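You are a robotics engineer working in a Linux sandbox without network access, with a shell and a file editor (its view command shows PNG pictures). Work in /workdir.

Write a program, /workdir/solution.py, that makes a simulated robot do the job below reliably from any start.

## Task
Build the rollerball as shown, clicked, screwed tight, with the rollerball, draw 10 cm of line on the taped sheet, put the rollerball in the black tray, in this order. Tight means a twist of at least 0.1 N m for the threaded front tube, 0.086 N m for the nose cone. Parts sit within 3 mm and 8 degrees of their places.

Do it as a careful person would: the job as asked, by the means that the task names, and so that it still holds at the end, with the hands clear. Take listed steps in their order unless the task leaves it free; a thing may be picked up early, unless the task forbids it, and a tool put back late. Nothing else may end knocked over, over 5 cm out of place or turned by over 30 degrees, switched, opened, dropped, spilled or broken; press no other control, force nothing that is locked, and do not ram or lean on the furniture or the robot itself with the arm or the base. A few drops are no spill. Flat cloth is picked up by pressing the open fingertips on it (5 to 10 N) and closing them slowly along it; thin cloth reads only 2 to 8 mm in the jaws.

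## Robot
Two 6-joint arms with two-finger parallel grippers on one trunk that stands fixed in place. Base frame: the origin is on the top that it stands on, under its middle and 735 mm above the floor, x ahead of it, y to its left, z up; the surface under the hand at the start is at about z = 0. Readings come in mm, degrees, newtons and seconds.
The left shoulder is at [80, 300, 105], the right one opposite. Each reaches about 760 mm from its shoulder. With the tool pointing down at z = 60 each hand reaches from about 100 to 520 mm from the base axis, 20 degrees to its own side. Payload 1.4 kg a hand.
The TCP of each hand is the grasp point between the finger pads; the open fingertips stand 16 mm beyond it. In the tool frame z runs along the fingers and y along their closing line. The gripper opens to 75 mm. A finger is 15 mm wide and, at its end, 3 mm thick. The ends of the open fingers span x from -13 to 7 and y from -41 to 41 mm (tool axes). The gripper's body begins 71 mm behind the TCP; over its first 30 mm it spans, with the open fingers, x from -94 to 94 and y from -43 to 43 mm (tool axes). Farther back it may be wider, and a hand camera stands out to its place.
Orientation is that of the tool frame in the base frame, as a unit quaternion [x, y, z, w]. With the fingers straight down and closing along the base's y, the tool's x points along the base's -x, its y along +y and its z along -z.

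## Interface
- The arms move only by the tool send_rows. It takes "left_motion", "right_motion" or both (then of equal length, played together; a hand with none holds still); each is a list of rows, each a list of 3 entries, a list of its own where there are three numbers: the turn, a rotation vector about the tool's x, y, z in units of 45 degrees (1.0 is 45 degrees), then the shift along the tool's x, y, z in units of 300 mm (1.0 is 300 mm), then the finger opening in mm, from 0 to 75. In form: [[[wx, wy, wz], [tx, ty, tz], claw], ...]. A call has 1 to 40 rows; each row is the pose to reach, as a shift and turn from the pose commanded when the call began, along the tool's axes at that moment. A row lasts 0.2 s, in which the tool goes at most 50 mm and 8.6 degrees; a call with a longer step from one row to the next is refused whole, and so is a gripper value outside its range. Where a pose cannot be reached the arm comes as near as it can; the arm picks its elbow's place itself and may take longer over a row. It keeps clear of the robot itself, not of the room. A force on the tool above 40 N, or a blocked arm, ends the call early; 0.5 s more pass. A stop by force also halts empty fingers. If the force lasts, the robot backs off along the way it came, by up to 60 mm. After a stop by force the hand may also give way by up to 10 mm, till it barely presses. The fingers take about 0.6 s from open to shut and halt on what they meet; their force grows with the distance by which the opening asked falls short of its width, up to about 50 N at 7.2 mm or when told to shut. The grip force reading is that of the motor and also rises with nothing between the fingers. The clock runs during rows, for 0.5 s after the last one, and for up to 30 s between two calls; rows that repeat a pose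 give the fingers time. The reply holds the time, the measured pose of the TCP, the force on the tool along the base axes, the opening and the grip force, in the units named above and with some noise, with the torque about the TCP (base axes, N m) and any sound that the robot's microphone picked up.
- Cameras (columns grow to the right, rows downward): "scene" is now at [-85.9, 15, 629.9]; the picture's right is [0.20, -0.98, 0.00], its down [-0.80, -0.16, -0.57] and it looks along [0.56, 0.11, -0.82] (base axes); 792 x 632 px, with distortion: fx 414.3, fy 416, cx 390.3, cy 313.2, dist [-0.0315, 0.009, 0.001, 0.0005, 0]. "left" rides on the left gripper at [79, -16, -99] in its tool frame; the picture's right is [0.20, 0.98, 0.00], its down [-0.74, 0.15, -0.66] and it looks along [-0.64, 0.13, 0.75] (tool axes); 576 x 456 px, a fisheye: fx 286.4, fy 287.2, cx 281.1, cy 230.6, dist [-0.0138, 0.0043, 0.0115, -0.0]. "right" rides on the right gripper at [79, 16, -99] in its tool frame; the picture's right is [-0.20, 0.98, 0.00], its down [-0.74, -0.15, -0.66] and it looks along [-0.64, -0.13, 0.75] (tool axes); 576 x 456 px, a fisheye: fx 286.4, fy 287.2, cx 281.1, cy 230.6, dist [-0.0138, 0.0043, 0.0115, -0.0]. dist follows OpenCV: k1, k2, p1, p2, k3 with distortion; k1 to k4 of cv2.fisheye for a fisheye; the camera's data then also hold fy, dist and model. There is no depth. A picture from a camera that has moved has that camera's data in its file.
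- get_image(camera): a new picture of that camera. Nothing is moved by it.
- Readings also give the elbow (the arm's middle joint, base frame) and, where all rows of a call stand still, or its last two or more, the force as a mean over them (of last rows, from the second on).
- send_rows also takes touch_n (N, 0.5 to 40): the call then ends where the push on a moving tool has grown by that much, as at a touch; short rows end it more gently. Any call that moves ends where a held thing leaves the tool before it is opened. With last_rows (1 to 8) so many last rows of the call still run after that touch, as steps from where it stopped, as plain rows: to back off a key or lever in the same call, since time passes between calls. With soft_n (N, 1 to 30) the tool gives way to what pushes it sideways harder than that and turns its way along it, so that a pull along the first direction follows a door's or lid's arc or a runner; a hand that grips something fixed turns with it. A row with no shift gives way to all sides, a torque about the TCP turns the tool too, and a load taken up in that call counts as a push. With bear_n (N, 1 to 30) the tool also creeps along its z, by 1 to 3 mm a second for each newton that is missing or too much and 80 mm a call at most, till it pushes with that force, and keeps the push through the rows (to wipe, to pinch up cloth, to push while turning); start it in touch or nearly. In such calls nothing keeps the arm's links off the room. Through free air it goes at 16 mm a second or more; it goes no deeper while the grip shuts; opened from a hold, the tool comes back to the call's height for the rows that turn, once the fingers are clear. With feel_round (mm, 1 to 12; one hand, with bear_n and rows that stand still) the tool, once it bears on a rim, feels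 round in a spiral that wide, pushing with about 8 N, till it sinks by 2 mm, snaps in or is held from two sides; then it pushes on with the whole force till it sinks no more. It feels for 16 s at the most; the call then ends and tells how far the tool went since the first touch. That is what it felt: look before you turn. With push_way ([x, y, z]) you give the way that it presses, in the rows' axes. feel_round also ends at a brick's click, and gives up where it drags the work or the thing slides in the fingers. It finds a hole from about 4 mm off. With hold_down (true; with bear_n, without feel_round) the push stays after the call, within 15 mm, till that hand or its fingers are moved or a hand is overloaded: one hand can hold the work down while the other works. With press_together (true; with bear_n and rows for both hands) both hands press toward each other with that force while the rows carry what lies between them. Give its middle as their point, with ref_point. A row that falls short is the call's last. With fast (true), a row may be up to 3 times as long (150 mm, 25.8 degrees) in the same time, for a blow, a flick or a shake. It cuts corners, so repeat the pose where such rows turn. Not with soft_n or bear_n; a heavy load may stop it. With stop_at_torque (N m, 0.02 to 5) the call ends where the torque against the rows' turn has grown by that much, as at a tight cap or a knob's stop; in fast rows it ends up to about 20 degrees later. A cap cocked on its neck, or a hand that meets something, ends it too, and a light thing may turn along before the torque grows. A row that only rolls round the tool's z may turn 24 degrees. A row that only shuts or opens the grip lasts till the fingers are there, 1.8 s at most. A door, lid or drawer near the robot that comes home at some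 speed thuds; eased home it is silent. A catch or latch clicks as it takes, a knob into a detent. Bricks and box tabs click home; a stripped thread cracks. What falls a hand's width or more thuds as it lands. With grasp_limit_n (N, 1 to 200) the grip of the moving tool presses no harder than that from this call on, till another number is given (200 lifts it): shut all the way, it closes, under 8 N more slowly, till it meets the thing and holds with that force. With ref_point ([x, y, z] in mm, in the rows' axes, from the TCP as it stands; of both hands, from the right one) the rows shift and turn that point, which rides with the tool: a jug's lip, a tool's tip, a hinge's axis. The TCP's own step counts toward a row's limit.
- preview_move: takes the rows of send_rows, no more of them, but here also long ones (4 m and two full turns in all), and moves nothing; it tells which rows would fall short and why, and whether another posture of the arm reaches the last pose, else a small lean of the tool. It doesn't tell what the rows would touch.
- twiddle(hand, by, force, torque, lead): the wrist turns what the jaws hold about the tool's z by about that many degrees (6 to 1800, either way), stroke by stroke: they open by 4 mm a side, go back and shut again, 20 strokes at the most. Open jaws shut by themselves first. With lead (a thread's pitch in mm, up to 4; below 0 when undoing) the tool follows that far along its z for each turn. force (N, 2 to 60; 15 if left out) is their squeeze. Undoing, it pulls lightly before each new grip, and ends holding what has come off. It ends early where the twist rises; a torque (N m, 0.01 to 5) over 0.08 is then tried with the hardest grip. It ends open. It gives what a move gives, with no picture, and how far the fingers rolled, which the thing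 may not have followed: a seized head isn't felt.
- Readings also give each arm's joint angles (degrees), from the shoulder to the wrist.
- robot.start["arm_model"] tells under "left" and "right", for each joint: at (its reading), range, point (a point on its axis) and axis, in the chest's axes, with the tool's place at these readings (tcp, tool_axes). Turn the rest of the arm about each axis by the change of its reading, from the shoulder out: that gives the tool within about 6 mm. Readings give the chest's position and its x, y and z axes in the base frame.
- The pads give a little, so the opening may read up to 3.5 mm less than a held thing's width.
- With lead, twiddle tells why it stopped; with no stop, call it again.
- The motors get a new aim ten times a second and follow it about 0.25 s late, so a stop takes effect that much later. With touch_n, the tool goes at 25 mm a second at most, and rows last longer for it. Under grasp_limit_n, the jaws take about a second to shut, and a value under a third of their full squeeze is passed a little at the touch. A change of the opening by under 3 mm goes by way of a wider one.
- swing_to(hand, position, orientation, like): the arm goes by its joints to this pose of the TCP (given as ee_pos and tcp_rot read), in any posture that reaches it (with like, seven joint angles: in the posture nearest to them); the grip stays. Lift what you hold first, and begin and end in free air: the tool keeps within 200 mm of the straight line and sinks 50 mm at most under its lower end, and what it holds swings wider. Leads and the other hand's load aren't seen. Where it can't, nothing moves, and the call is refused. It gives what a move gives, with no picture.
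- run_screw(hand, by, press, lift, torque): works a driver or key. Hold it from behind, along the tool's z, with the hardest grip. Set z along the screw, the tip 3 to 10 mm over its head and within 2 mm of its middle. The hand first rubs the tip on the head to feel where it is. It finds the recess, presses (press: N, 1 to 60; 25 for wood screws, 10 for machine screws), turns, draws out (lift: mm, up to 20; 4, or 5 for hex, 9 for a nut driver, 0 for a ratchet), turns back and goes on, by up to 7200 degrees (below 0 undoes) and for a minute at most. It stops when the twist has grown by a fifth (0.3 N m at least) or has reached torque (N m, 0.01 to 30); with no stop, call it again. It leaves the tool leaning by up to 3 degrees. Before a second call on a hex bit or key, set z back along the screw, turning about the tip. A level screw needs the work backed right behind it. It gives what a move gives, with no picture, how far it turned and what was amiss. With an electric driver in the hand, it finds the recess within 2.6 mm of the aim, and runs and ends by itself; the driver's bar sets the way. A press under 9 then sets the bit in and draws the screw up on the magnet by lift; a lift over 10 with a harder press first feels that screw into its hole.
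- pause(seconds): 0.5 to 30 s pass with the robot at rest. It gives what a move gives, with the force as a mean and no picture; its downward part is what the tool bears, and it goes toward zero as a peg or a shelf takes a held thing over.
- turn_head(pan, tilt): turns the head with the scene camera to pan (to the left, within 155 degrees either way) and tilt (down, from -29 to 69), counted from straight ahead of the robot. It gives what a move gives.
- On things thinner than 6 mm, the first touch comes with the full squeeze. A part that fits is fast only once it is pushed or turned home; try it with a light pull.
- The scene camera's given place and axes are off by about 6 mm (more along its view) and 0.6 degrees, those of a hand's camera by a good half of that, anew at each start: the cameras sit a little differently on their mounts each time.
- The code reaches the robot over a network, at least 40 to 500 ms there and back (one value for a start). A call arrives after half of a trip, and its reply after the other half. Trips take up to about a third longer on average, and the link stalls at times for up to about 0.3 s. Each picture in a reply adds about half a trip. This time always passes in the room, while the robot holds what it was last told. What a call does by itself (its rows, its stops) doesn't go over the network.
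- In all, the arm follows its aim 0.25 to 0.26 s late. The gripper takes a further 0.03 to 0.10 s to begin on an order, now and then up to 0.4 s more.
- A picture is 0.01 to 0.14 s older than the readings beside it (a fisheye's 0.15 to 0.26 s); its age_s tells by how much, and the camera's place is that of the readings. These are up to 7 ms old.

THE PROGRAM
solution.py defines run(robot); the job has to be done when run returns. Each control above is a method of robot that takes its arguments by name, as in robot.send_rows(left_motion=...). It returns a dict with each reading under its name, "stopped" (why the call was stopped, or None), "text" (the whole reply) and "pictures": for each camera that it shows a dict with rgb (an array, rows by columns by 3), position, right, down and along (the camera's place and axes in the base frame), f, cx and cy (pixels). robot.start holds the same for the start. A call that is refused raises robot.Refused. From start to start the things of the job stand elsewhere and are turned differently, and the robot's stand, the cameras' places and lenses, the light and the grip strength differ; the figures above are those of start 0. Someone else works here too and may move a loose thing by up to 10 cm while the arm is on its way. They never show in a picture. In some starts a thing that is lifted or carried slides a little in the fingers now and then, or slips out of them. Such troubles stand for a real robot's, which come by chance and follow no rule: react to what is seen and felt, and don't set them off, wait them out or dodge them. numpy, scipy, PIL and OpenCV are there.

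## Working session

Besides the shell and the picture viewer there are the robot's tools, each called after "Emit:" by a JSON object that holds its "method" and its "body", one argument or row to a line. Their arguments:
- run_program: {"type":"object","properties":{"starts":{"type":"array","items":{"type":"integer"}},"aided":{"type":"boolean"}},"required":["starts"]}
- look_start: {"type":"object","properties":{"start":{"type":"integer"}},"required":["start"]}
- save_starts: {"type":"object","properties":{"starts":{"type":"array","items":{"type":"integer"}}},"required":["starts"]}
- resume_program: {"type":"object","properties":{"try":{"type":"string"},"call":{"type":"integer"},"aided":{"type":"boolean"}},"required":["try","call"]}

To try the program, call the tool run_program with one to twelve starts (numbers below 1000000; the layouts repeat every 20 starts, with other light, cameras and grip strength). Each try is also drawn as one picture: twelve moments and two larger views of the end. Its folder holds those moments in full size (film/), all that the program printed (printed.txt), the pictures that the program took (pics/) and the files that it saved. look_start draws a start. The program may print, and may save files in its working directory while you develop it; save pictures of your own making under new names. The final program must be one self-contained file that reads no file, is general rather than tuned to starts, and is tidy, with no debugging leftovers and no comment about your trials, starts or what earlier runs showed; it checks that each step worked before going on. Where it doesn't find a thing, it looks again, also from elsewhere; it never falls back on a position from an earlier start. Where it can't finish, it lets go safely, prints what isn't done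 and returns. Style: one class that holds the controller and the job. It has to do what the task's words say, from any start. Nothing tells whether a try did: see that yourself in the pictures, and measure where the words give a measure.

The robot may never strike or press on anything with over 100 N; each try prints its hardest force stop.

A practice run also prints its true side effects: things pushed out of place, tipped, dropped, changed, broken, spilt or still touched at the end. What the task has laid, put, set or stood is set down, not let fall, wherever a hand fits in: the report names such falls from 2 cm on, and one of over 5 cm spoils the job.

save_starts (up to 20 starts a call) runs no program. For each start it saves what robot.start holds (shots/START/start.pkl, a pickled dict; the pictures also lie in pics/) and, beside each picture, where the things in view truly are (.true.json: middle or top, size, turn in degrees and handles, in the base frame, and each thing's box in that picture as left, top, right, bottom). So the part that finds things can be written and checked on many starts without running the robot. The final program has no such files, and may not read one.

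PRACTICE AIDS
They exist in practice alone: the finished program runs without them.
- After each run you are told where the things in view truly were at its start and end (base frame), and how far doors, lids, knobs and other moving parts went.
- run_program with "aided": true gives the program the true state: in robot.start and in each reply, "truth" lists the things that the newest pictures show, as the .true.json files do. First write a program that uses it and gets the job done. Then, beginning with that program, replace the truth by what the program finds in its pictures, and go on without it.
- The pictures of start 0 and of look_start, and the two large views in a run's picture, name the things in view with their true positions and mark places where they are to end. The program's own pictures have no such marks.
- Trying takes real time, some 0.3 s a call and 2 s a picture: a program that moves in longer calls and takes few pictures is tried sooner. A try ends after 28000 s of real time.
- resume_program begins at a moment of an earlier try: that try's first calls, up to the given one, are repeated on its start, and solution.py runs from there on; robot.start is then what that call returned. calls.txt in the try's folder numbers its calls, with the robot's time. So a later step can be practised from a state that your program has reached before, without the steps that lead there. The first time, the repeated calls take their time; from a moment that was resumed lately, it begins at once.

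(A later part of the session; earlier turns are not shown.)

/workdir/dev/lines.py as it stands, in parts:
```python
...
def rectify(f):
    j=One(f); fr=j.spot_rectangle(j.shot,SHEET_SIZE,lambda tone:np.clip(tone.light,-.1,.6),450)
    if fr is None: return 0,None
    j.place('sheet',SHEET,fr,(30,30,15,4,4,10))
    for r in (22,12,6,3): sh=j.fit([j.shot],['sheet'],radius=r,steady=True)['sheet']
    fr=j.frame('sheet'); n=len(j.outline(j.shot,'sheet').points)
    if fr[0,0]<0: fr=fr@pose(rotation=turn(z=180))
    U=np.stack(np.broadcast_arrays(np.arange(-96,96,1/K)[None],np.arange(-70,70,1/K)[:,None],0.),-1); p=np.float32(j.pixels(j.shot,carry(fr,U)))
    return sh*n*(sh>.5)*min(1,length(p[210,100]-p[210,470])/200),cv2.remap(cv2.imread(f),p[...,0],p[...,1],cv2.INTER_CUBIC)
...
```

Emit:
{"method": "run_program", "body": {
  "starts": [1000,1001,1004,1006,1007,1009,1012,1013,1015,1016,1018,1019]
}}

```text
start 1000: the program ran to its end; ended at 702 s after 397 calls; force stops 0; side effects: none; picture: runs/044_start1000/film.png
truly, at the start (base frame, mm): brass balance weight middle [238.0, 306.0, 36.0], turned -120.0 degrees; red band middle [304.0, 419.0, 29.0], turned -120.0 degrees; black grip sleeve middle [305.0, 317.0, 39.0], turned -120.0 degrees; white ring middle [282.0, 381.0, 29.0], turned -120.0 degrees; ink refill middle [349.0, 393.0, 68.0], turned -120.0 degrees; threaded front tube middle [327.0, 355.0, 52.0], turned -120.0 degrees; nose cone middle [260.0, 344.0, 39.0], turned -120.0 degrees; rollerball middle [270.0, 160.0, 54.0], turned -90.0 degrees; taped sheet middle [290.0, 25.0, 0.0], its own corners [[202.0, 87.0, 0.0], [202.0, -37.0, 0.0], [378.0, -37.0, 0.0], [378.0, 87.0, 0.0]], 100% lying open; tray top [421.0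, 91.0, 4.0], turned -92.0 degrees; square water flask middle [420.0, -330.0, 31.0], turned -90.0 degrees; flask cap middle [420.0, -260.0, 8.0], turned -90.0 degrees; pen parts board middle [293.0, 349.0, 18.0], turned -120.0 degrees; mixing dish middle [420.0, -410.0, 9.0], turned -90.0 degrees; paint caddy middle [275.0, -340.0, 14.0], turned -90.0 degrees; leaflet middle [585.0, 228.0, 133.0], turned -91.0 degrees
truly, at the end (base frame, mm): red band middle [423.0, 90.0, 14.0], turned 178.0 degrees; black grip sleeve middle [422.0, 61.0, 14.0], turned 178.0 degrees; white ring middle [421.0, 45.0, 14.0], turned 178.0 degrees; ink refill middle [422.0, 75.0, 14.0], turned 179.0 degrees; threaded front tube middle [422.0, 61.0, 14.0], turned -2.0 degrees; nose cone middle [421.0, 30.0, 14.0], turned -2.0 degrees; rollerball middle [423.0, 122.0, 14.0], turned 178.0 degrees; taped sheet middle [290.0, 25.0, 0.0], its own corners [[202.0, 87.0, 0.0], [202.0, -37.0, 0.0], [378.0, -37.0, 0.0], [378.0, 87.0, 0.0]], 100% lying open; tray top [421.0, 91.0, 4.0], turned -92.0 degrees; square water flask middle [420.0, -330.0, 31.0], turned -90.0 degrees; flask cap middle [420.0, -260.0, 8.0], turned -90.0 degrees; mixing dish middle [420.0, -410.0, 9.0], turned -90.0 degrees; paint caddy middle [275.0, -340.0, 14.0], turned -90.0 degrees; medium blue brush middle [323.0, -152.0, 18.0], turned -90.0 degrees; black tray middle [421.0, 91.0, 8.0], turned -92.0 degrees; leaflet middle [585.0, 228.0, 133.0], turned -91.0 degrees
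The line is 124 mm long.
The job is done.

start 1001: the program ran to its end; ended at 787 s after 432 calls; force stops 0; side effects: none; picture: runs/044_start1001/film.png
truly, at the start (base frame, mm): brass balance weight middle [361.0, 309.0, 36.0], turned -89.0 degrees; red band middle [360.0, 441.0, 29.0], turned -89.0 degrees; black grip sleeve middle [413.0, 354.0, 39.0], turned -89.0 degrees; white ring middle [360.0, 397.0, 29.0], turned -89.0 degrees; ink refill middle [412.0, 442.0, 68.0], turned -89.0 degrees; threaded front tube middle [412.0, 398.0, 52.0], turned -89.0 degrees; nose cone middle [361.0, 353.0, 39.0], turned -89.0 degrees; rollerball middle [270.0, 160.0, 54.0], turned -90.0 degrees; taped sheet middle [290.0, 25.0, 0.0], its own corners [[202.0, 87.0, 0.0], [202.0, -37.0, 0.0], [378.0, -37.0, 0.0], [378.0, 87.0, 0.0]], 100% lying open; tray top [430.0, 85.0, 4.0], turned -82.0 degrees; square water flask middle [420.0, -330.0, 31.0], turned -90.0 degrees; flask cap middle [420.0, -260.0, 8.0], turned -90.0 degrees; pen parts board middle [387.0, 375.0, 18.0], turned -89.0 degrees; mixing dish middle [420.0, -410.0, 9.0], turned -90.0 degrees; paint caddy middle [275.0, -340.0, 14.0], turned -90.0 degrees; medium blue brush middle [323.0, -152.0, 18.0], turned -90.0 degrees
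truly, at the end (base frame, mm): red band middle [429.0, 85.0, 14.0], turned -172.0 degrees; black grip sleeve middle [433.0, 57.0, 14.0], turned -172.0 degrees; white ring middle [436.0, 41.0, 14.0], turned -172.0 degrees; threaded front tube middle [433.0, 57.0, 14.0], turned -171.0 degrees; nose cone middle [438.0, 26.0, 14.0], turned -171.0 degrees; rollerball middle [425.0, 117.0, 14.0], turned -172.0 degrees; taped sheet middle [290.0, 25.0, 0.0], its own corners [[202.0, 87.0, 0.0], [202.0, -37.0, 0.0], [378.0, -37.0, 0.0], [378.0, 87.0, 0.0]], 100% lying open; tray top [431.0, 85.0, 4.0], turned -82.0 degrees; square water flask middle [420.0, -330.0, 31.0], turned -90.0 degrees; flask cap middle [420.0, -260.0, 8.0], turned -90.0 degrees; mixing dish middle [420.0, -410.0, 9.0], turned -90.0 degrees; paint caddy middle [275.0, -340.0, 14.0], turned -90.0 degrees; medium blue brush middle [323.0, -152.0, 18.0], turned -90.0 degrees; black tray middle [431.0, 85.0, 8.0], turned -82.0 degrees; thin red brush middle [323.0, -116.0, 17.0], turned -90.0 degrees; brush rest middle [303.0, -115.0, 9.0], turned -90.0 degrees
The line is 124 mm long.
The job is done.

start 1004: the program ran to its end; ended at 698 s after 387 calls; force stops 0; side effects: none; picture: runs/044_start1004/film.png
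truly, at the start (base frame, mm): brass balance weight middle [269.0, 351.0, 36.0], turned -55.0 degrees; red band middle [194.0, 460.0, 29.0], turned -55.0 degrees; black grip sleeve middle [287.0, 417.0, 39.0], turned -55.0 degrees; white ring middle [219.0, 424.0, 29.0], turned -55.0 degrees; ink refill middle [236.0, 490.0, 68.0], turned -55.0 degrees; threaded front tube middle [261.0, 453.0, 52.0], turned -55.0 degrees; nose cone middle [244.0, 388.0, 39.0], turned -55.0 degrees; rollerball middle [270.0, 210.0, 54.0], turned -90.0 degrees; taped sheet middle [290.0, 75.0, 0.0], its own corners [[202.0, 137.0, 0.0], [202.0, 13.0, 0.0], [378.0, 13.0, 0.0], [378.0, 137.0, 0.0]], 100% lying open; tray top [441.0, 240.0, 4.0], turned -104.0 degrees; square water flask middle [420.0, -280.0, 31.0], turned -90.0 degrees; mixing dish middle [420.0, -360.0, 9.0], turned -90.0 degrees; black tray middle [441.0, 240.0, 8.0], turned -104.0 degrees; flask cap middle [420.0, -210.0, 8.0], turned -90.0 degrees; paint caddy middle [275.0, -290.0, 14.0], turned -90.0 degrees; pen parts board middle [253.0, 420.0, 18.0], turned -55.0 degrees
truly, at the end (base frame, mm): red band middle [438.0, 239.0, 14.0], turned 166.0 degrees; black grip sleeve middle [431.0, 211.0, 15.0], turned 166.0 degrees; white ring middle [427.0, 196.0, 14.0], turned 166.0 degrees; threaded front tube middle [431.0, 212.0, 14.0], turned 166.0 degrees; nose cone middle [423.0, 182.0, 14.0], turned 166.0 degrees; rollerball middle [446.0, 271.0, 14.0], turned 166.0 degrees; taped sheet middle [290.0, 75.0, 0.0], its own corners [[202.0, 137.0, 0.0], [202.0, 13.0, 0.0], [378.0, 13.0, 0.0], [378.0, 137.0, 0.0]], 100% lying open; tray top [441.0, 240.0, 4.0], turned -104.0 degrees; square water flask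 middle [420.0, -280.0, 31.0], turned -90.0 degrees; mixing dish middle [420.0, -360.0, 9.0], turned -90.0 degrees; flask cap middle [420.0, -210.0, 8.0], turned -90.0 degrees; paint caddy middle [275.0, -290.0, 14.0], turned -90.0 degrees; black tray middle [441.0, 240.0, 8.0], turned -104.0 degrees; medium blue brush middle [323.0, -102.0, 18.0], turned -90.0 degrees; leaflet middle [644.0, -295.0, 133.0], turned -90.0 degrees; leaflet middle [616.0, 218.0, 133.0], turned -90.0 degrees
The line is 124 mm long.
The job is done.

start 1006: the program ran to its end; ended at 713 s after 395 calls; force stops 0; side effects: none; picture: runs/044_start1006/film.png
truly, at the start (base frame, mm): brass balance weight middle [256.0, 262.0, 36.0], turned -119.0 degrees; red band middle [321.0, 377.0, 29.0], turned -119.0 degrees; black grip sleeve middle [323.0, 275.0, 39.0], turned -119.0 degrees; white ring middle [299.0, 339.0, 29.0], turned -119.0 degrees; ink refill middle [366.0, 351.0, 68.0], turned -119.0 degrees; threaded front tube middle [344.0, 313.0, 52.0], turned -119.0 degrees; nose cone middle [277.0, 300.0, 39.0], turned -119.0 degrees; rollerball middle [270.0, 110.0, 54.0], turned -90.0 degrees; taped sheet middle [290.0, -25.0, 0.0], its own corners [[202.0, 37.0, 0.0], [202.0, -87.0, 0.0], [378.0, -87.0, 0.0], [378.0, 37.0, 0.0]], 100% lying open; tray top [470.0, -32.0, 4.0], turned -92.0 degrees; flask cap middle [420.0, -310.0, 8.0], turned -90.0 degrees; square water flask middle [420.0, -380.0, 31.0], turned -90.0 degrees; pen parts board middle [311.0, 307.0, 18.0], turned -119.0 degrees; medium blue brush middle [323.0, -202.0, 18.0], turned -90.0 degrees; paint caddy middle [275.0, -390.0, 14.0], turned -90.0 degrees; thin red brush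 middle [323.0, -166.0, 17.0], turned -90.0 degrees
truly, at the end (base frame, mm): red band middle [470.0, -38.0, 14.0], turned 178.0 degrees; black grip sleeve middle [469.0, -67.0, 14.0], turned 178.0 degrees; white ring middle [469.0, -82.0, 14.0], turned 178.0 degrees; threaded front tube middle [469.0, -66.0, 14.0], turned -4.0 degrees; nose cone middle [468.0, -97.0, 14.0], turned -3.0 degrees; rollerball middle [472.0, -5.0, 15.0], turned 178.0 degrees; taped sheet middle [290.0, -25.0, 0.0], its own corners [[202.0, 37.0, 0.0], [202.0, -87.0, 0.0], [378.0, -87.0, 0.0], [378.0, 37.0, 0.0]], 100% lying open; tray top [470.0, -32.0, 4.0], turned -92.0 degrees; flask cap middle [420.0, -310.0, 8.0], turned -90.0 degrees; square water flask middle [420.0, -380.0, 31.0], turned -90.0 degrees; medium blue brush middle [323.0, -202.0, 18.0], turned -90.0 degrees; paint caddy middle [275.0, -390.0, 14.0], turned -90.0 degrees; thin red brush middle [323.0, -166.0, 17.0], turned -90.0 degrees; mixing dish middle [420.0, -460.0, 9.0], turned -90.0 degrees; brush rest middle [303.0, -165.0, 9.0], turned -90.0 degrees; thick black brush middle [323.0, -130.0, 19.0], turned -90.0 degrees
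The line is 126 mm long.
The job is done.

start 1007: the program ran to its end; ended at 789 s after 408 calls; force stops 0; side effects: none; picture: runs/044_start1007/film.png
truly, at the start (base frame, mm): brass balance weight middle [309.0, 268.0, 36.0], turned -102.0 degrees; red band middle [337.0, 397.0, 29.0], turned -102.0 degrees; black grip sleeve middle [369.0, 300.0, 39.0], turned -102.0 degrees; white ring middle [327.0, 354.0, 29.0], turned -102.0 degrees; ink refill middle [388.0, 386.0, 68.0], turned -102.0 degrees; threaded front tube middle [378.0, 343.0, 52.0], turned -102.0 degrees; nose cone middle [318.0, 311.0, 39.0], turned -102.0 degrees; rollerball middle [220.0, 110.0, 54.0], turned -90.0 degrees; taped sheet middle [240.0, -25.0, 0.0], its own corners [[152.0, 37.0, 0.0], [152.0, -87.0, 0.0], [328.0, -87.0, 0.0], [328.0, 37.0, 0.0]], 100% lying open; tray top [413.0, -5.0, 4.0], turned -96.0 degrees; flask cap middle [370.0, -310.0, 8.0], turned -90.0 degrees; pen parts board middle [348.0, 327.0, 18.0], turned -102.0 degrees; square water flask middle [370.0, -380.0, 31.0], turned -90.0 degrees; leaflet middle [574.0, 198.0, 133.0], turned -90.0 degrees; medium blue brush middle [273.0, -202.0, 18.0], turned -90.0 degrees; mixing dish middle [370.0, -460.0, 9.0], turned -90.0 degrees
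truly, at the end (base frame, mm): red band middle [413.0, -4.0, 14.0], turned 173.0 degrees; black grip sleeve middle [410.0, -33.0, 14.0], turned 173.0 degrees; white ring middle [408.0, -48.0, 14.0], turned 173.0 degrees; threaded front tube middle [410.0, -32.0, 14.0], turned -7.0 degrees; nose cone middle [406.0, -63.0, 14.0], turned -7.0 degrees; rollerball middle [417.0, 28.0, 14.0], turned 173.0 degrees; taped sheet middle [240.0, -25.0, 0.0], its own corners [[152.0, 37.0, 0.0], [152.0, -87.0, 0.0], [328.0, -87.0, 0.0], [328.0, 37.0, 0.0]], 100% lying open; tray top [413.0, -5.0, 4.0], turned -96.0 degrees; flask cap middle [370.0, -310.0, 8.0], turned -90.0 degrees; square water flask middle [370.0, -380.0, 31.0], turned -90.0 degrees; medium blue brush middle [273.0, -202.0, 18.0], turned -90.0 degrees; mixing dish middle [370.0, -460.0, 9.0], turned -90.0 degrees; leaflet middle [594.0, -395.0, 133.0], turned -90.0 degrees; thin red brush middle [273.0, -166.0, 17.0], turned -90.0 degrees; paint caddy middle [225.0, -390.0, 14.0], turned -90.0 degrees; brush rest middle [253.0, -165.0, 9.0], turned -90.0 degrees
The line is 128 mm long.
The job is done.

start 1009: the program ran to its end; ended at 781 s after 414 calls; force stops 0; side effects: none; picture: runs/044_start1009/film.png
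truly, at the start (base frame, mm): brass balance weight middle [262.0, 273.0, 36.0], turned -53.0 degrees; black grip sleeve middle [277.0, 339.0, 39.0], turned -53.0 degrees; white ring middle [209.0, 343.0, 29.0], turned -53.0 degrees; ink refill middle [224.0, 410.0, 68.0], turned -53.0 degrees; threaded front tube middle [251.0, 375.0, 52.0], turned -53.0 degrees; nose cone middle [235.0, 308.0, 39.0], turned -53.0 degrees; rollerball middle [270.0, 160.0, 54.0], turned -90.0 degrees; taped sheet middle [290.0, 25.0, 0.0], its own corners [[202.0, 87.0, 0.0], [202.0, -37.0, 0.0], [378.0, -37.0, 0.0], [378.0, 87.0, 0.0]], 100% lying open; tray top [427.0, 71.0, 4.0], turned -84.0 degrees; square water flask middle [420.0, -330.0, 31.0], turned -90.0 degrees; flask cap middle [420.0, -260.0, 8.0], turned -90.0 degrees; mixing dish middle [420.0, -410.0, 9.0], turned -90.0 degrees; paint caddy middle [275.0, -340.0, 14.0], turned -90.0 degrees; pen parts board middle [243.0, 341.0, 18.0], turned -53.0 degrees; medium blue brush middle [323.0, -152.0, 18.0], turned -90.0 degrees; thin red brush middle [323.0, -116.0, 17.0], turned -90.0 degrees
truly, at the end (base frame, mm): red band middle [427.0, 72.0, 14.0], turned -175.0 degrees; black grip sleeve middle [429.0, 43.0, 14.0], turned -175.0 degrees; white ring middle [430.0, 27.0, 14.0], turned -175.0 degrees; threaded front tube middle [429.0, 43.0, 14.0], turned -175.0 degrees; nose cone middle [432.0, 12.0, 14.0], turned -169.0 degrees; rollerball middle [424.0, 104.0, 15.0], turned -175.0 degrees; taped sheet middle [290.0, 25.0, 0.0], its own corners [[202.0, 87.0, 0.0], [202.0, -37.0, 0.0], [378.0, -37.0, 0.0], [378.0, 87.0, 0.0]], 100% lying open; tray top [427.0, 71.0, 4.0], turned -84.0 degrees; square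 water flask middle [420.0, -330.0, 31.0], turned -90.0 degrees; flask cap middle [420.0, -260.0, 8.0], turned -90.0 degrees; mixing dish middle [420.0, -410.0, 9.0], turned -90.0 degrees; paint caddy middle [275.0, -340.0, 14.0], turned -90.0 degrees; medium blue brush middle [323.0, -152.0, 18.0], turned -90.0 degrees; black tray middle [427.0, 71.0, 8.0], turned -84.0 degrees; leaflet middle [598.0, 160.0, 133.0], turned -87.0 degrees; thin red brush middle [323.0, -116.0, 17.0], turned -90.0 degrees
The line is 118 mm long.
The job is done.

start 1012: the program ran to its end; ended at 797 s after 475 calls; force stops 0; side effects: none; picture: runs/044_start1012/film.png
truly, at the start (base frame, mm): brass balance weight middle [281.0, 253.0, 36.0], turned -72.0 degrees; red band middle [240.0, 378.0, 29.0], turned -72.0 degrees; black grip sleeve middle [316.0, 311.0, 39.0], turned -72.0 degrees; white ring middle [253.0, 336.0, 29.0], turned -72.0 degrees; ink refill middle [289.0, 394.0, 68.0], turned -72.0 degrees; threaded front tube middle [303.0, 352.0, 52.0], turned -72.0 degrees; nose cone middle [267.0, 294.0, 39.0], turned -72.0 degrees; rollerball middle [220.0, 110.0, 54.0], turned -90.0 degrees; taped sheet middle [240.0, -25.0, 0.0], its own corners [[152.0, 37.0, 0.0], [152.0, -87.0, 0.0], [328.0, -87.0, 0.0], [328.0, 37.0, 0.0]], 100% lying open; tray top [422.0, 8.0, 4.0], turned -90.0 degrees; flask cap middle [370.0, -310.0, 8.0], turned -90.0 degrees; square water flask middle [370.0, -380.0, 31.0], turned -90.0 degrees; pen parts board middle [285.0, 323.0, 18.0], turned -72.0 degrees; medium blue brush middle [273.0, -202.0, 18.0], turned -90.0 degrees; mixing dish middle [370.0, -460.0, 9.0], turned -90.0 degrees; leaflet middle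 [594.0, -395.0, 133.0], turned -90.0 degrees
truly, at the end (base frame, mm): red band middle [424.0, 7.0, 14.0], turned -179.0 degrees; black grip sleeve middle [425.0, -22.0, 14.0], turned -179.0 degrees; white ring middle [425.0, -38.0, 14.0], turned -179.0 degrees; threaded front tube middle [425.0, -22.0, 14.0], turned 1.0 degrees; nose cone middle [425.0, -52.0, 14.0], turned -179.0 degrees; rollerball middle [424.0, 39.0, 14.0], turned -179.0 degrees; taped sheet middle [240.0, -25.0, 0.0], its own corners [[152.0, 37.0, 0.0], [152.0, -87.0, 0.0], [328.0, -87.0, 0.0], [328.0, 37.0, 0.0]], 100% lying open; tray top [422.0, 8.0, 4.0], turned -90.0 degrees; flask cap middle [370.0, -310.0, 8.0], turned -90.0 degrees; square water flask middle [370.0, -380.0, 31.0], turned -90.0 degrees; medium blue brush middle [273.0, -202.0, 18.0], turned -90.0 degrees; mixing dish middle [370.0, -460.0, 9.0], turned -90.0 degrees; leaflet middle [594.0, -395.0, 133.0], turned -90.0 degrees; thin red brush middle [273.0, -166.0, 17.0], turned -90.0 degrees; paint caddy middle [225.0, -390.0, 14.0], turned -90.0 degrees; brush rest middle [253.0, -165.0, 9.0], turned -90.0 degrees
Trouble: the threaded front tube slipped from the fingers.
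The line is 128 mm long.
The job is done.

start 1013: the program ran to its end; ended at 832 s after 446 calls; force stops 0; side effects: none; picture: runs/044_start1013/film.png
truly, at the start (base frame, mm): brass balance weight middle [343.0, 254.0, 36.0], turned -78.0 degrees; red band middle [315.0, 383.0, 29.0], turned -78.0 degrees; black grip sleeve middle [385.0, 308.0, 39.0], turned -78.0 degrees; white ring middle [324.0, 340.0, 29.0], turned -78.0 degrees; ink refill middle [366.0, 394.0, 68.0], turned -78.0 degrees; threaded front tube middle [375.0, 351.0, 52.0], turned -78.0 degrees; nose cone middle [270.0, 227.0, 7.0], turned -47.0 degrees; rollerball middle [220.0, 110.0, 54.0], turned -90.0 degrees; taped sheet middle [240.0, -25.0, 0.0], its own corners [[152.0, 37.0, 0.0], [152.0, -87.0, 0.0], [328.0, -87.0, 0.0], [328.0, 37.0, 0.0]], 100% lying open; tray top [372.0, 58.0, 4.0], turned -91.0 degrees; flask cap middle [370.0, -310.0, 8.0], turned -90.0 degrees; pen parts board middle [355.0, 324.0, 18.0], turned -78.0 degrees; square water flask middle [370.0, -380.0, 31.0], turned -90.0 degrees; leaflet middle [557.0, 186.0, 133.0], turned -85.0 degrees; medium blue brush middle [273.0, -202.0, 18.0], turned -90.0 degrees; mixing dish middle [370.0, -460.0, 9.0], turned -90.0 degrees
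truly, at the end (base frame, mm): red band middle [372.0, 60.0, 14.0], turned 179.0 degrees; black grip sleeve middle [371.0, 31.0, 14.0], turned 179.0 degrees; white ring middle [371.0, 16.0, 14.0], turned 179.0 degrees; ink refill middle [372.0, 45.0, 14.0], turned -1.0 degrees; threaded front tube middle [371.0, 31.0, 14.0], turned -1.0 degrees; nose cone middle [371.0, 1.0, 14.0], turned 179.0 degrees; rollerball middle [372.0, 92.0, 14.0], turned 179.0 degrees; taped sheet middle [240.0, -25.0, 0.0], its own corners [[152.0, 37.0, 0.0], [152.0, -87.0, 0.0], [328.0, -87.0, 0.0], [328.0, 37.0, 0.0]], 100% lying open; tray top [372.0, 58.0, 4.0], turned -91.0 degrees; flask cap middle [370.0, -310.0, 8.0], turned -90.0 degrees; square water flask middle [370.0, -380.0, 31.0], turned -90.0 degrees; medium blue brush middle [273.0, -202.0, 18.0], turned -90.0 degrees; black tray middle [372.0, 58.0, 8.0], turned -91.0 degrees; mixing dish middle [370.0, -460.0, 9.0], turned -90.0 degrees; leaflet middle [594.0, -395.0, 133.0], turned -90.0 degrees; thin red brush middle [273.0, -166.0, 17.0], turned -90.0 degrees
Trouble: the nose cone is not where it was expected.
The line is 126 mm long.
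The job is done.

start 1015: the program ran to its end; ended at 768 s after 393 calls; force stops 0; side effects: none; picture: runs/044_start1015/film.png
truly, at the start (base frame, mm): brass balance weight middle [333.0, 319.0, 36.0], turned -116.0 degrees; red band middle [392.0, 438.0, 29.0], turned -116.0 degrees; black grip sleeve middle [399.0, 336.0, 39.0], turned -116.0 degrees; white ring middle [372.0, 399.0, 29.0], turned -116.0 degrees; ink refill middle [438.0, 415.0, 68.0], turned -116.0 degrees; threaded front tube middle [419.0, 376.0, 52.0], turned -116.0 degrees; nose cone middle [353.0, 359.0, 39.0], turned -116.0 degrees; rollerball middle [270.0, 160.0, 54.0], turned -90.0 degrees; taped sheet middle [290.0, 25.0, 0.0], its own corners [[202.0, 87.0, 0.0], [202.0, -37.0, 0.0], [378.0, -37.0, 0.0], [378.0, 87.0, 0.0]], 100% lying open; tray top [441.0, 127.0, 4.0], turned -83.0 degrees; square water flask middle [420.0, -330.0, 31.0], turned -90.0 degrees; flask cap middle [420.0, -260.0, 8.0], turned -90.0 degrees; pen parts board middle [386.0, 367.0, 18.0], turned -116.0 degrees; mixing dish middle [420.0, -410.0, 9.0], turned -90.0 degrees; paint caddy middle [275.0, -340.0, 14.0], turned -90.0 degrees; medium blue brush middle [323.0, -152.0, 18.0], turned -90.0 degrees
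truly, at the end (base frame, mm): red band middle [442.0, 127.0, 14.0], turned -173.0 degrees; black grip sleeve middle [446.0, 98.0, 14.0], turned -173.0 degrees; white ring middle [448.0, 83.0, 14.0], turned -173.0 degrees; threaded front tube middle [446.0, 98.0, 14.0], turned 8.0 degrees; nose cone middle [450.0, 68.0, 14.0], turned 7.0 degrees; rollerball middle [439.0, 159.0, 14.0], turned -173.0 degrees; taped sheet middle [290.0, 25.0, 0.0], its own corners [[202.0, 87.0, 0.0], [202.0, -37.0, 0.0], [378.0, -37.0, 0.0], [378.0, 87.0, 0.0]], 100% lying open; tray top [441.0, 127.0, 4.0], turned -83.0 degrees; square water flask middle [420.0, -330.0, 31.0], turned -90.0 degrees; flask cap middle [420.0, -260.0, 8.0], turned -90.0 degrees; mixing dish middle [420.0, -410.0, 9.0], turned -90.0 degrees; paint caddy middle [275.0, -340.0, 14.0], turned -90.0 degrees; black tray middle [441.0, 127.0, 8.0], turned -83.0 degrees; medium blue brush middle [323.0, -152.0, 18.0], turned -90.0 degrees; thin red brush middle [323.0, -116.0, 17.0], turned -90.0 degrees; brush rest middle [303.0, -115.0, 9.0], turned -90.0 degrees
The line is 124 mm long.
The job is done.

start 1016: the program ran to its end; ended at 793 s after 441 calls; force stops 0; side effects: none; picture: runs/044_start1016/film.png
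truly, at the start (base frame, mm): brass balance weight middle [317.0, 194.0, 36.0], turned -66.0 degrees; red band middle [265.0, 315.0, 29.0], turned -66.0 degrees; black grip sleeve middle [347.0, 255.0, 39.0], turned -66.0 degrees; white ring middle [282.0, 274.0, 29.0], turned -66.0 degrees; ink refill middle [312.0, 335.0, 68.0], turned -66.0 degrees; threaded front tube middle [330.0, 295.0, 52.0], turned -66.0 degrees; nose cone middle [312.0, 228.0, 39.0], turned 56.0 degrees; rollerball middle [270.0, 110.0, 54.0], turned -90.0 degrees; taped sheet middle [290.0, -25.0, 0.0], its own corners [[202.0, 37.0, 0.0], [202.0, -87.0, 0.0], [378.0, -87.0, 0.0], [378.0, 37.0, 0.0]], 100% lying open; tray top [450.0, 8.0, 4.0], turned -88.0 degrees; flask cap middle [420.0, -310.0, 8.0], turned -90.0 degrees; square water flask middle [420.0, -380.0, 31.0], turned -90.0 degrees; pen parts board middle [315.0, 265.0, 18.0], turned -66.0 degrees; medium blue brush middle [323.0, -202.0, 18.0], turned -90.0 degrees; paint caddy middle [275.0, -390.0, 14.0], turned -90.0 degrees; thin red brush middle [323.0, -166.0, 17.0], turned -90.0 degrees
truly, at the end (base frame, mm): red band middle [448.0, 14.0, 14.0], turned -178.0 degrees; black grip sleeve middle [449.0, -15.0, 14.0], turned -178.0 degrees; white ring middle [450.0, -30.0, 14.0], turned -178.0 degrees; threaded front tube middle [449.0, -14.0, 14.0], turned -178.0 degrees; nose cone middle [450.0, -45.0, 14.0], turned 2.0 degrees; rollerball middle [447.0, 47.0, 14.0], turned -178.0 degrees; taped sheet middle [290.0, -25.0, 0.0], its own corners [[202.0, 37.0, 0.0], [202.0, -87.0, 0.0], [378.0, -87.0, 0.0], [378.0, 37.0, 0.0]], 100% lying open; tray top [450.0, 8.0, 4.0], turned -88.0 degrees; flask cap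 middle [420.0, -310.0, 8.0], turned -90.0 degrees; square water flask middle [420.0, -380.0, 31.0], turned -90.0 degrees; medium blue brush middle [323.0, -202.0, 18.0], turned -90.0 degrees; paint caddy middle [275.0, -390.0, 14.0], turned -90.0 degrees; thin red brush middle [323.0, -166.0, 17.0], turned -90.0 degrees; mixing dish middle [420.0, -460.0, 9.0], turned -90.0 degrees; brush rest middle [303.0, -165.0, 9.0], turned -90.0 degrees; thick black brush middle [323.0, -130.0, 19.0], turned -90.0 degrees
Trouble: the nose cone is not where it was expected.
The line is 128 mm long.
The job is done.

start 1018: the program ran to its end; ended at 866 s after 414 calls; force stops 0; side effects: none; picture: runs/044_start1018/film.png
truly, at the start (base frame, mm): brass balance weight middle [332.0, 330.0, 36.0], turned -56.0 degrees; red band middle [259.0, 439.0, 29.0], turned -56.0 degrees; black grip sleeve middle [351.0, 395.0, 39.0], turned -56.0 degrees; white ring middle [298.0, 400.0, 29.0], turned -88.0 degrees; ink refill middle [302.0, 468.0, 68.0], turned -56.0 degrees; threaded front tube middle [327.0, 432.0, 52.0], turned -56.0 degrees; nose cone middle [308.0, 366.0, 39.0], turned -56.0 degrees; rollerball middle [270.0, 210.0, 54.0], turned -90.0 degrees; taped sheet middle [290.0, 75.0, 0.0], its own corners [[202.0, 137.0, 0.0], [202.0, 13.0, 0.0], [378.0, 13.0, 0.0], [378.0, 137.0, 0.0]], 100% lying open; tray top [456.0, 161.0, 4.0], turned -79.0 degrees; square water flask middle [420.0, -280.0, 31.0], turned -90.0 degrees; mixing dish middle [420.0, -360.0, 9.0], turned -90.0 degrees; flask cap middle [420.0, -210.0, 8.0], turned -90.0 degrees; paint caddy middle [275.0, -290.0, 14.0], turned -90.0 degrees; pen parts board middle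 [317.0, 399.0, 18.0], turned -56.0 degrees; black tray middle [456.0, 161.0, 8.0], turned -79.0 degrees
truly, at the end (base frame, mm): red band middle [457.0, 160.0, 14.0], turned -169.0 degrees; black grip sleeve middle [462.0, 132.0, 14.0], turned -169.0 degrees; white ring middle [465.0, 116.0, 15.0], turned -169.0 degrees; threaded front tube middle [462.0, 132.0, 14.0], turned -169.0 degrees; nose cone middle [468.0, 102.0, 14.0], turned -169.0 degrees; rollerball middle [451.0, 192.0, 14.0], turned -169.0 degrees; taped sheet middle [290.0, 75.0, 0.0], its own corners [[202.0, 137.0, 0.0], [202.0, 13.0, 0.0], [378.0, 13.0, 0.0], [378.0, 137.0, 0.0]], 100% lying open; tray top [456.0, 161.0, 4.0], turned -79.0 degrees; square water flask middle [420.0, -280.0, 31.0], turned -90.0 degrees; mixing dish middle [420.0, -360.0, 9.0], turned -90.0 degrees; flask cap middle [420.0, -210.0, 8.0], turned -90.0 degrees; paint caddy middle [275.0, -290.0, 14.0], turned -90.0 degrees; black tray middle [456.0, 161.0, 8.0], turned -79.0 degrees; medium blue brush middle [323.0, -102.0, 18.0], turned -90.0 degrees; leaflet middle [644.0, -295.0, 133.0], turned -90.0 degrees; leaflet middle [633.0, 234.0, 133.0], turned -92.0 degrees
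Trouble: the white ring is not where it was expected.
The line is 122 mm long.
The job is done.

start 1019: the program ran to its end; ended at 805 s after 396 calls; force stops 0; side effects: none; picture: runs/044_start1019/film.png
truly, at the start (base frame, mm): brass balance weight middle [177.0, 444.0, 36.0], turned -124.0 degrees; red band middle [251.0, 554.0, 29.0], turned -124.0 degrees; black grip sleeve middle [244.0, 452.0, 39.0], turned -124.0 degrees; white ring middle [226.0, 517.0, 29.0], turned -124.0 degrees; ink refill middle [294.0, 524.0, 68.0], turned -124.0 degrees; threaded front tube middle [269.0, 488.0, 52.0], turned -124.0 degrees; nose cone middle [201.0, 481.0, 39.0], turned -124.0 degrees; rollerball middle [270.0, 360.0, 54.0], turned -90.0 degrees; taped sheet middle [290.0, 225.0, 0.0], its own corners [[202.0, 287.0, 0.0], [202.0, 163.0, 0.0], [378.0, 163.0, 0.0], [378.0, 287.0, 0.0]], 100% lying open; tray top [458.0, 268.0, 4.0], turned -88.0 degrees; mixing dish middle [420.0, -210.0, 9.0], turned -90.0 degrees; pen parts board middle [235.0, 484.0, 18.0], turned -124.0 degrees; square water flask middle [420.0, -130.0, 31.0], turned -90.0 degrees; paint caddy middle [275.0, -140.0, 14.0], turned -90.0 degrees; flask cap middle [420.0, -60.0, 8.0], turned -90.0 degrees; leaflet middle [644.0, -145.0, 133.0], turned -90.0 degrees
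truly, at the end (base frame, mm): red band middle [457.0, 269.0, 15.0], turned -172.0 degrees; black grip sleeve middle [457.0, 240.0, 14.0], turned -174.0 degrees; white ring middle [458.0, 224.0, 14.0], turned -174.0 degrees; threaded front tube middle [458.0, 240.0, 14.0], turned -2.0 degrees; nose cone middle [459.0, 209.0, 13.0], turned 1.0 degrees; rollerball middle [456.0, 301.0, 15.0], turned -176.0 degrees; taped sheet middle [290.0, 225.0, 0.0], its own corners [[202.0, 287.0, 0.0], [202.0, 163.0, 0.0], [378.0, 163.0, 0.0], [378.0, 287.0, 0.0]], 100% lying open; tray top [458.0, 268.0, 4.0], turned -88.0 degrees; mixing dish middle [420.0, -210.0, 9.0], turned -90.0 degrees; square water flask middle [420.0, -130.0, 31.0], turned -90.0 degrees; black tray middle [458.0, 268.0, 8.0], turned -88.0 degrees; paint caddy middle [275.0, -140.0, 14.0], turned -90.0 degrees; leaflet middle [621.0, 397.0, 133.0], turned -93.0 degrees; flask cap middle [420.0, -60.0, 8.0], turned -90.0 degrees; pen parts board middle [235.0, 485.0, 18.0], turned -124.0 degrees; leaflet middle [644.0, -145.0, 133.0], turned -90.0 degrees
The line is 118 mm long.
The job is done.
```

```bash
cd /workdir/dev; sed -i 's/\[-5:\]/[-6:]/; s/for r in (22,12,6,3)/for r in (30,22,12,6,3)/' lines.py; timeout 500 python3 lines.py 044; cp /workdir/v/a.png /workdir/v/lines044.png; python3 - <<'E'
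import cv2,glob,numpy as np
ims=[]
for d in sorted(glob.glob('/workdir/runs/044_start*')):
    im=cv2.imread(sorted(glob.glob(d+'/film/*.png'))[-1])[110:300,170:420]; im=cv2.resize(im,None,fx=1.8,fy=1.8,interpolation=cv2.INTER_CUBIC)
    cv2.putText(im,d[-4:],(4,20),0,.7,(0,255,255),2); ims.append(im)
cv2.imwrite('/workdir/v/ends044.png',np.vstack([np.hstack(ims[i:i+4]) for i in range(0,12,4)]))
E
```

```text
1000 [[124], [103], [79], [77], []]
1001 [[]]
1004 [[20], []]
1006 [[127], [47, 18, 19], [101], []]
1007 [[127], []]
1009 [[], [], []]
1012 [[120], [113], [16, 24]]
1013 [[126], [120], [121], [], []]
1015 [[65], [35], []]
1016 [[29, 27], []]
1018 [[123], [114], [32, 21], []]
1019 [[82], [84], [], [25]]
```

```bash
cd /workdir; cat dev/src/*.py | cmp - solution.py && echo same; wc -l solution.py; ls v/lines044.png v/ends044.png
```

```text
same
1733 solution.py
v/ends044.png
v/lines044.png
```

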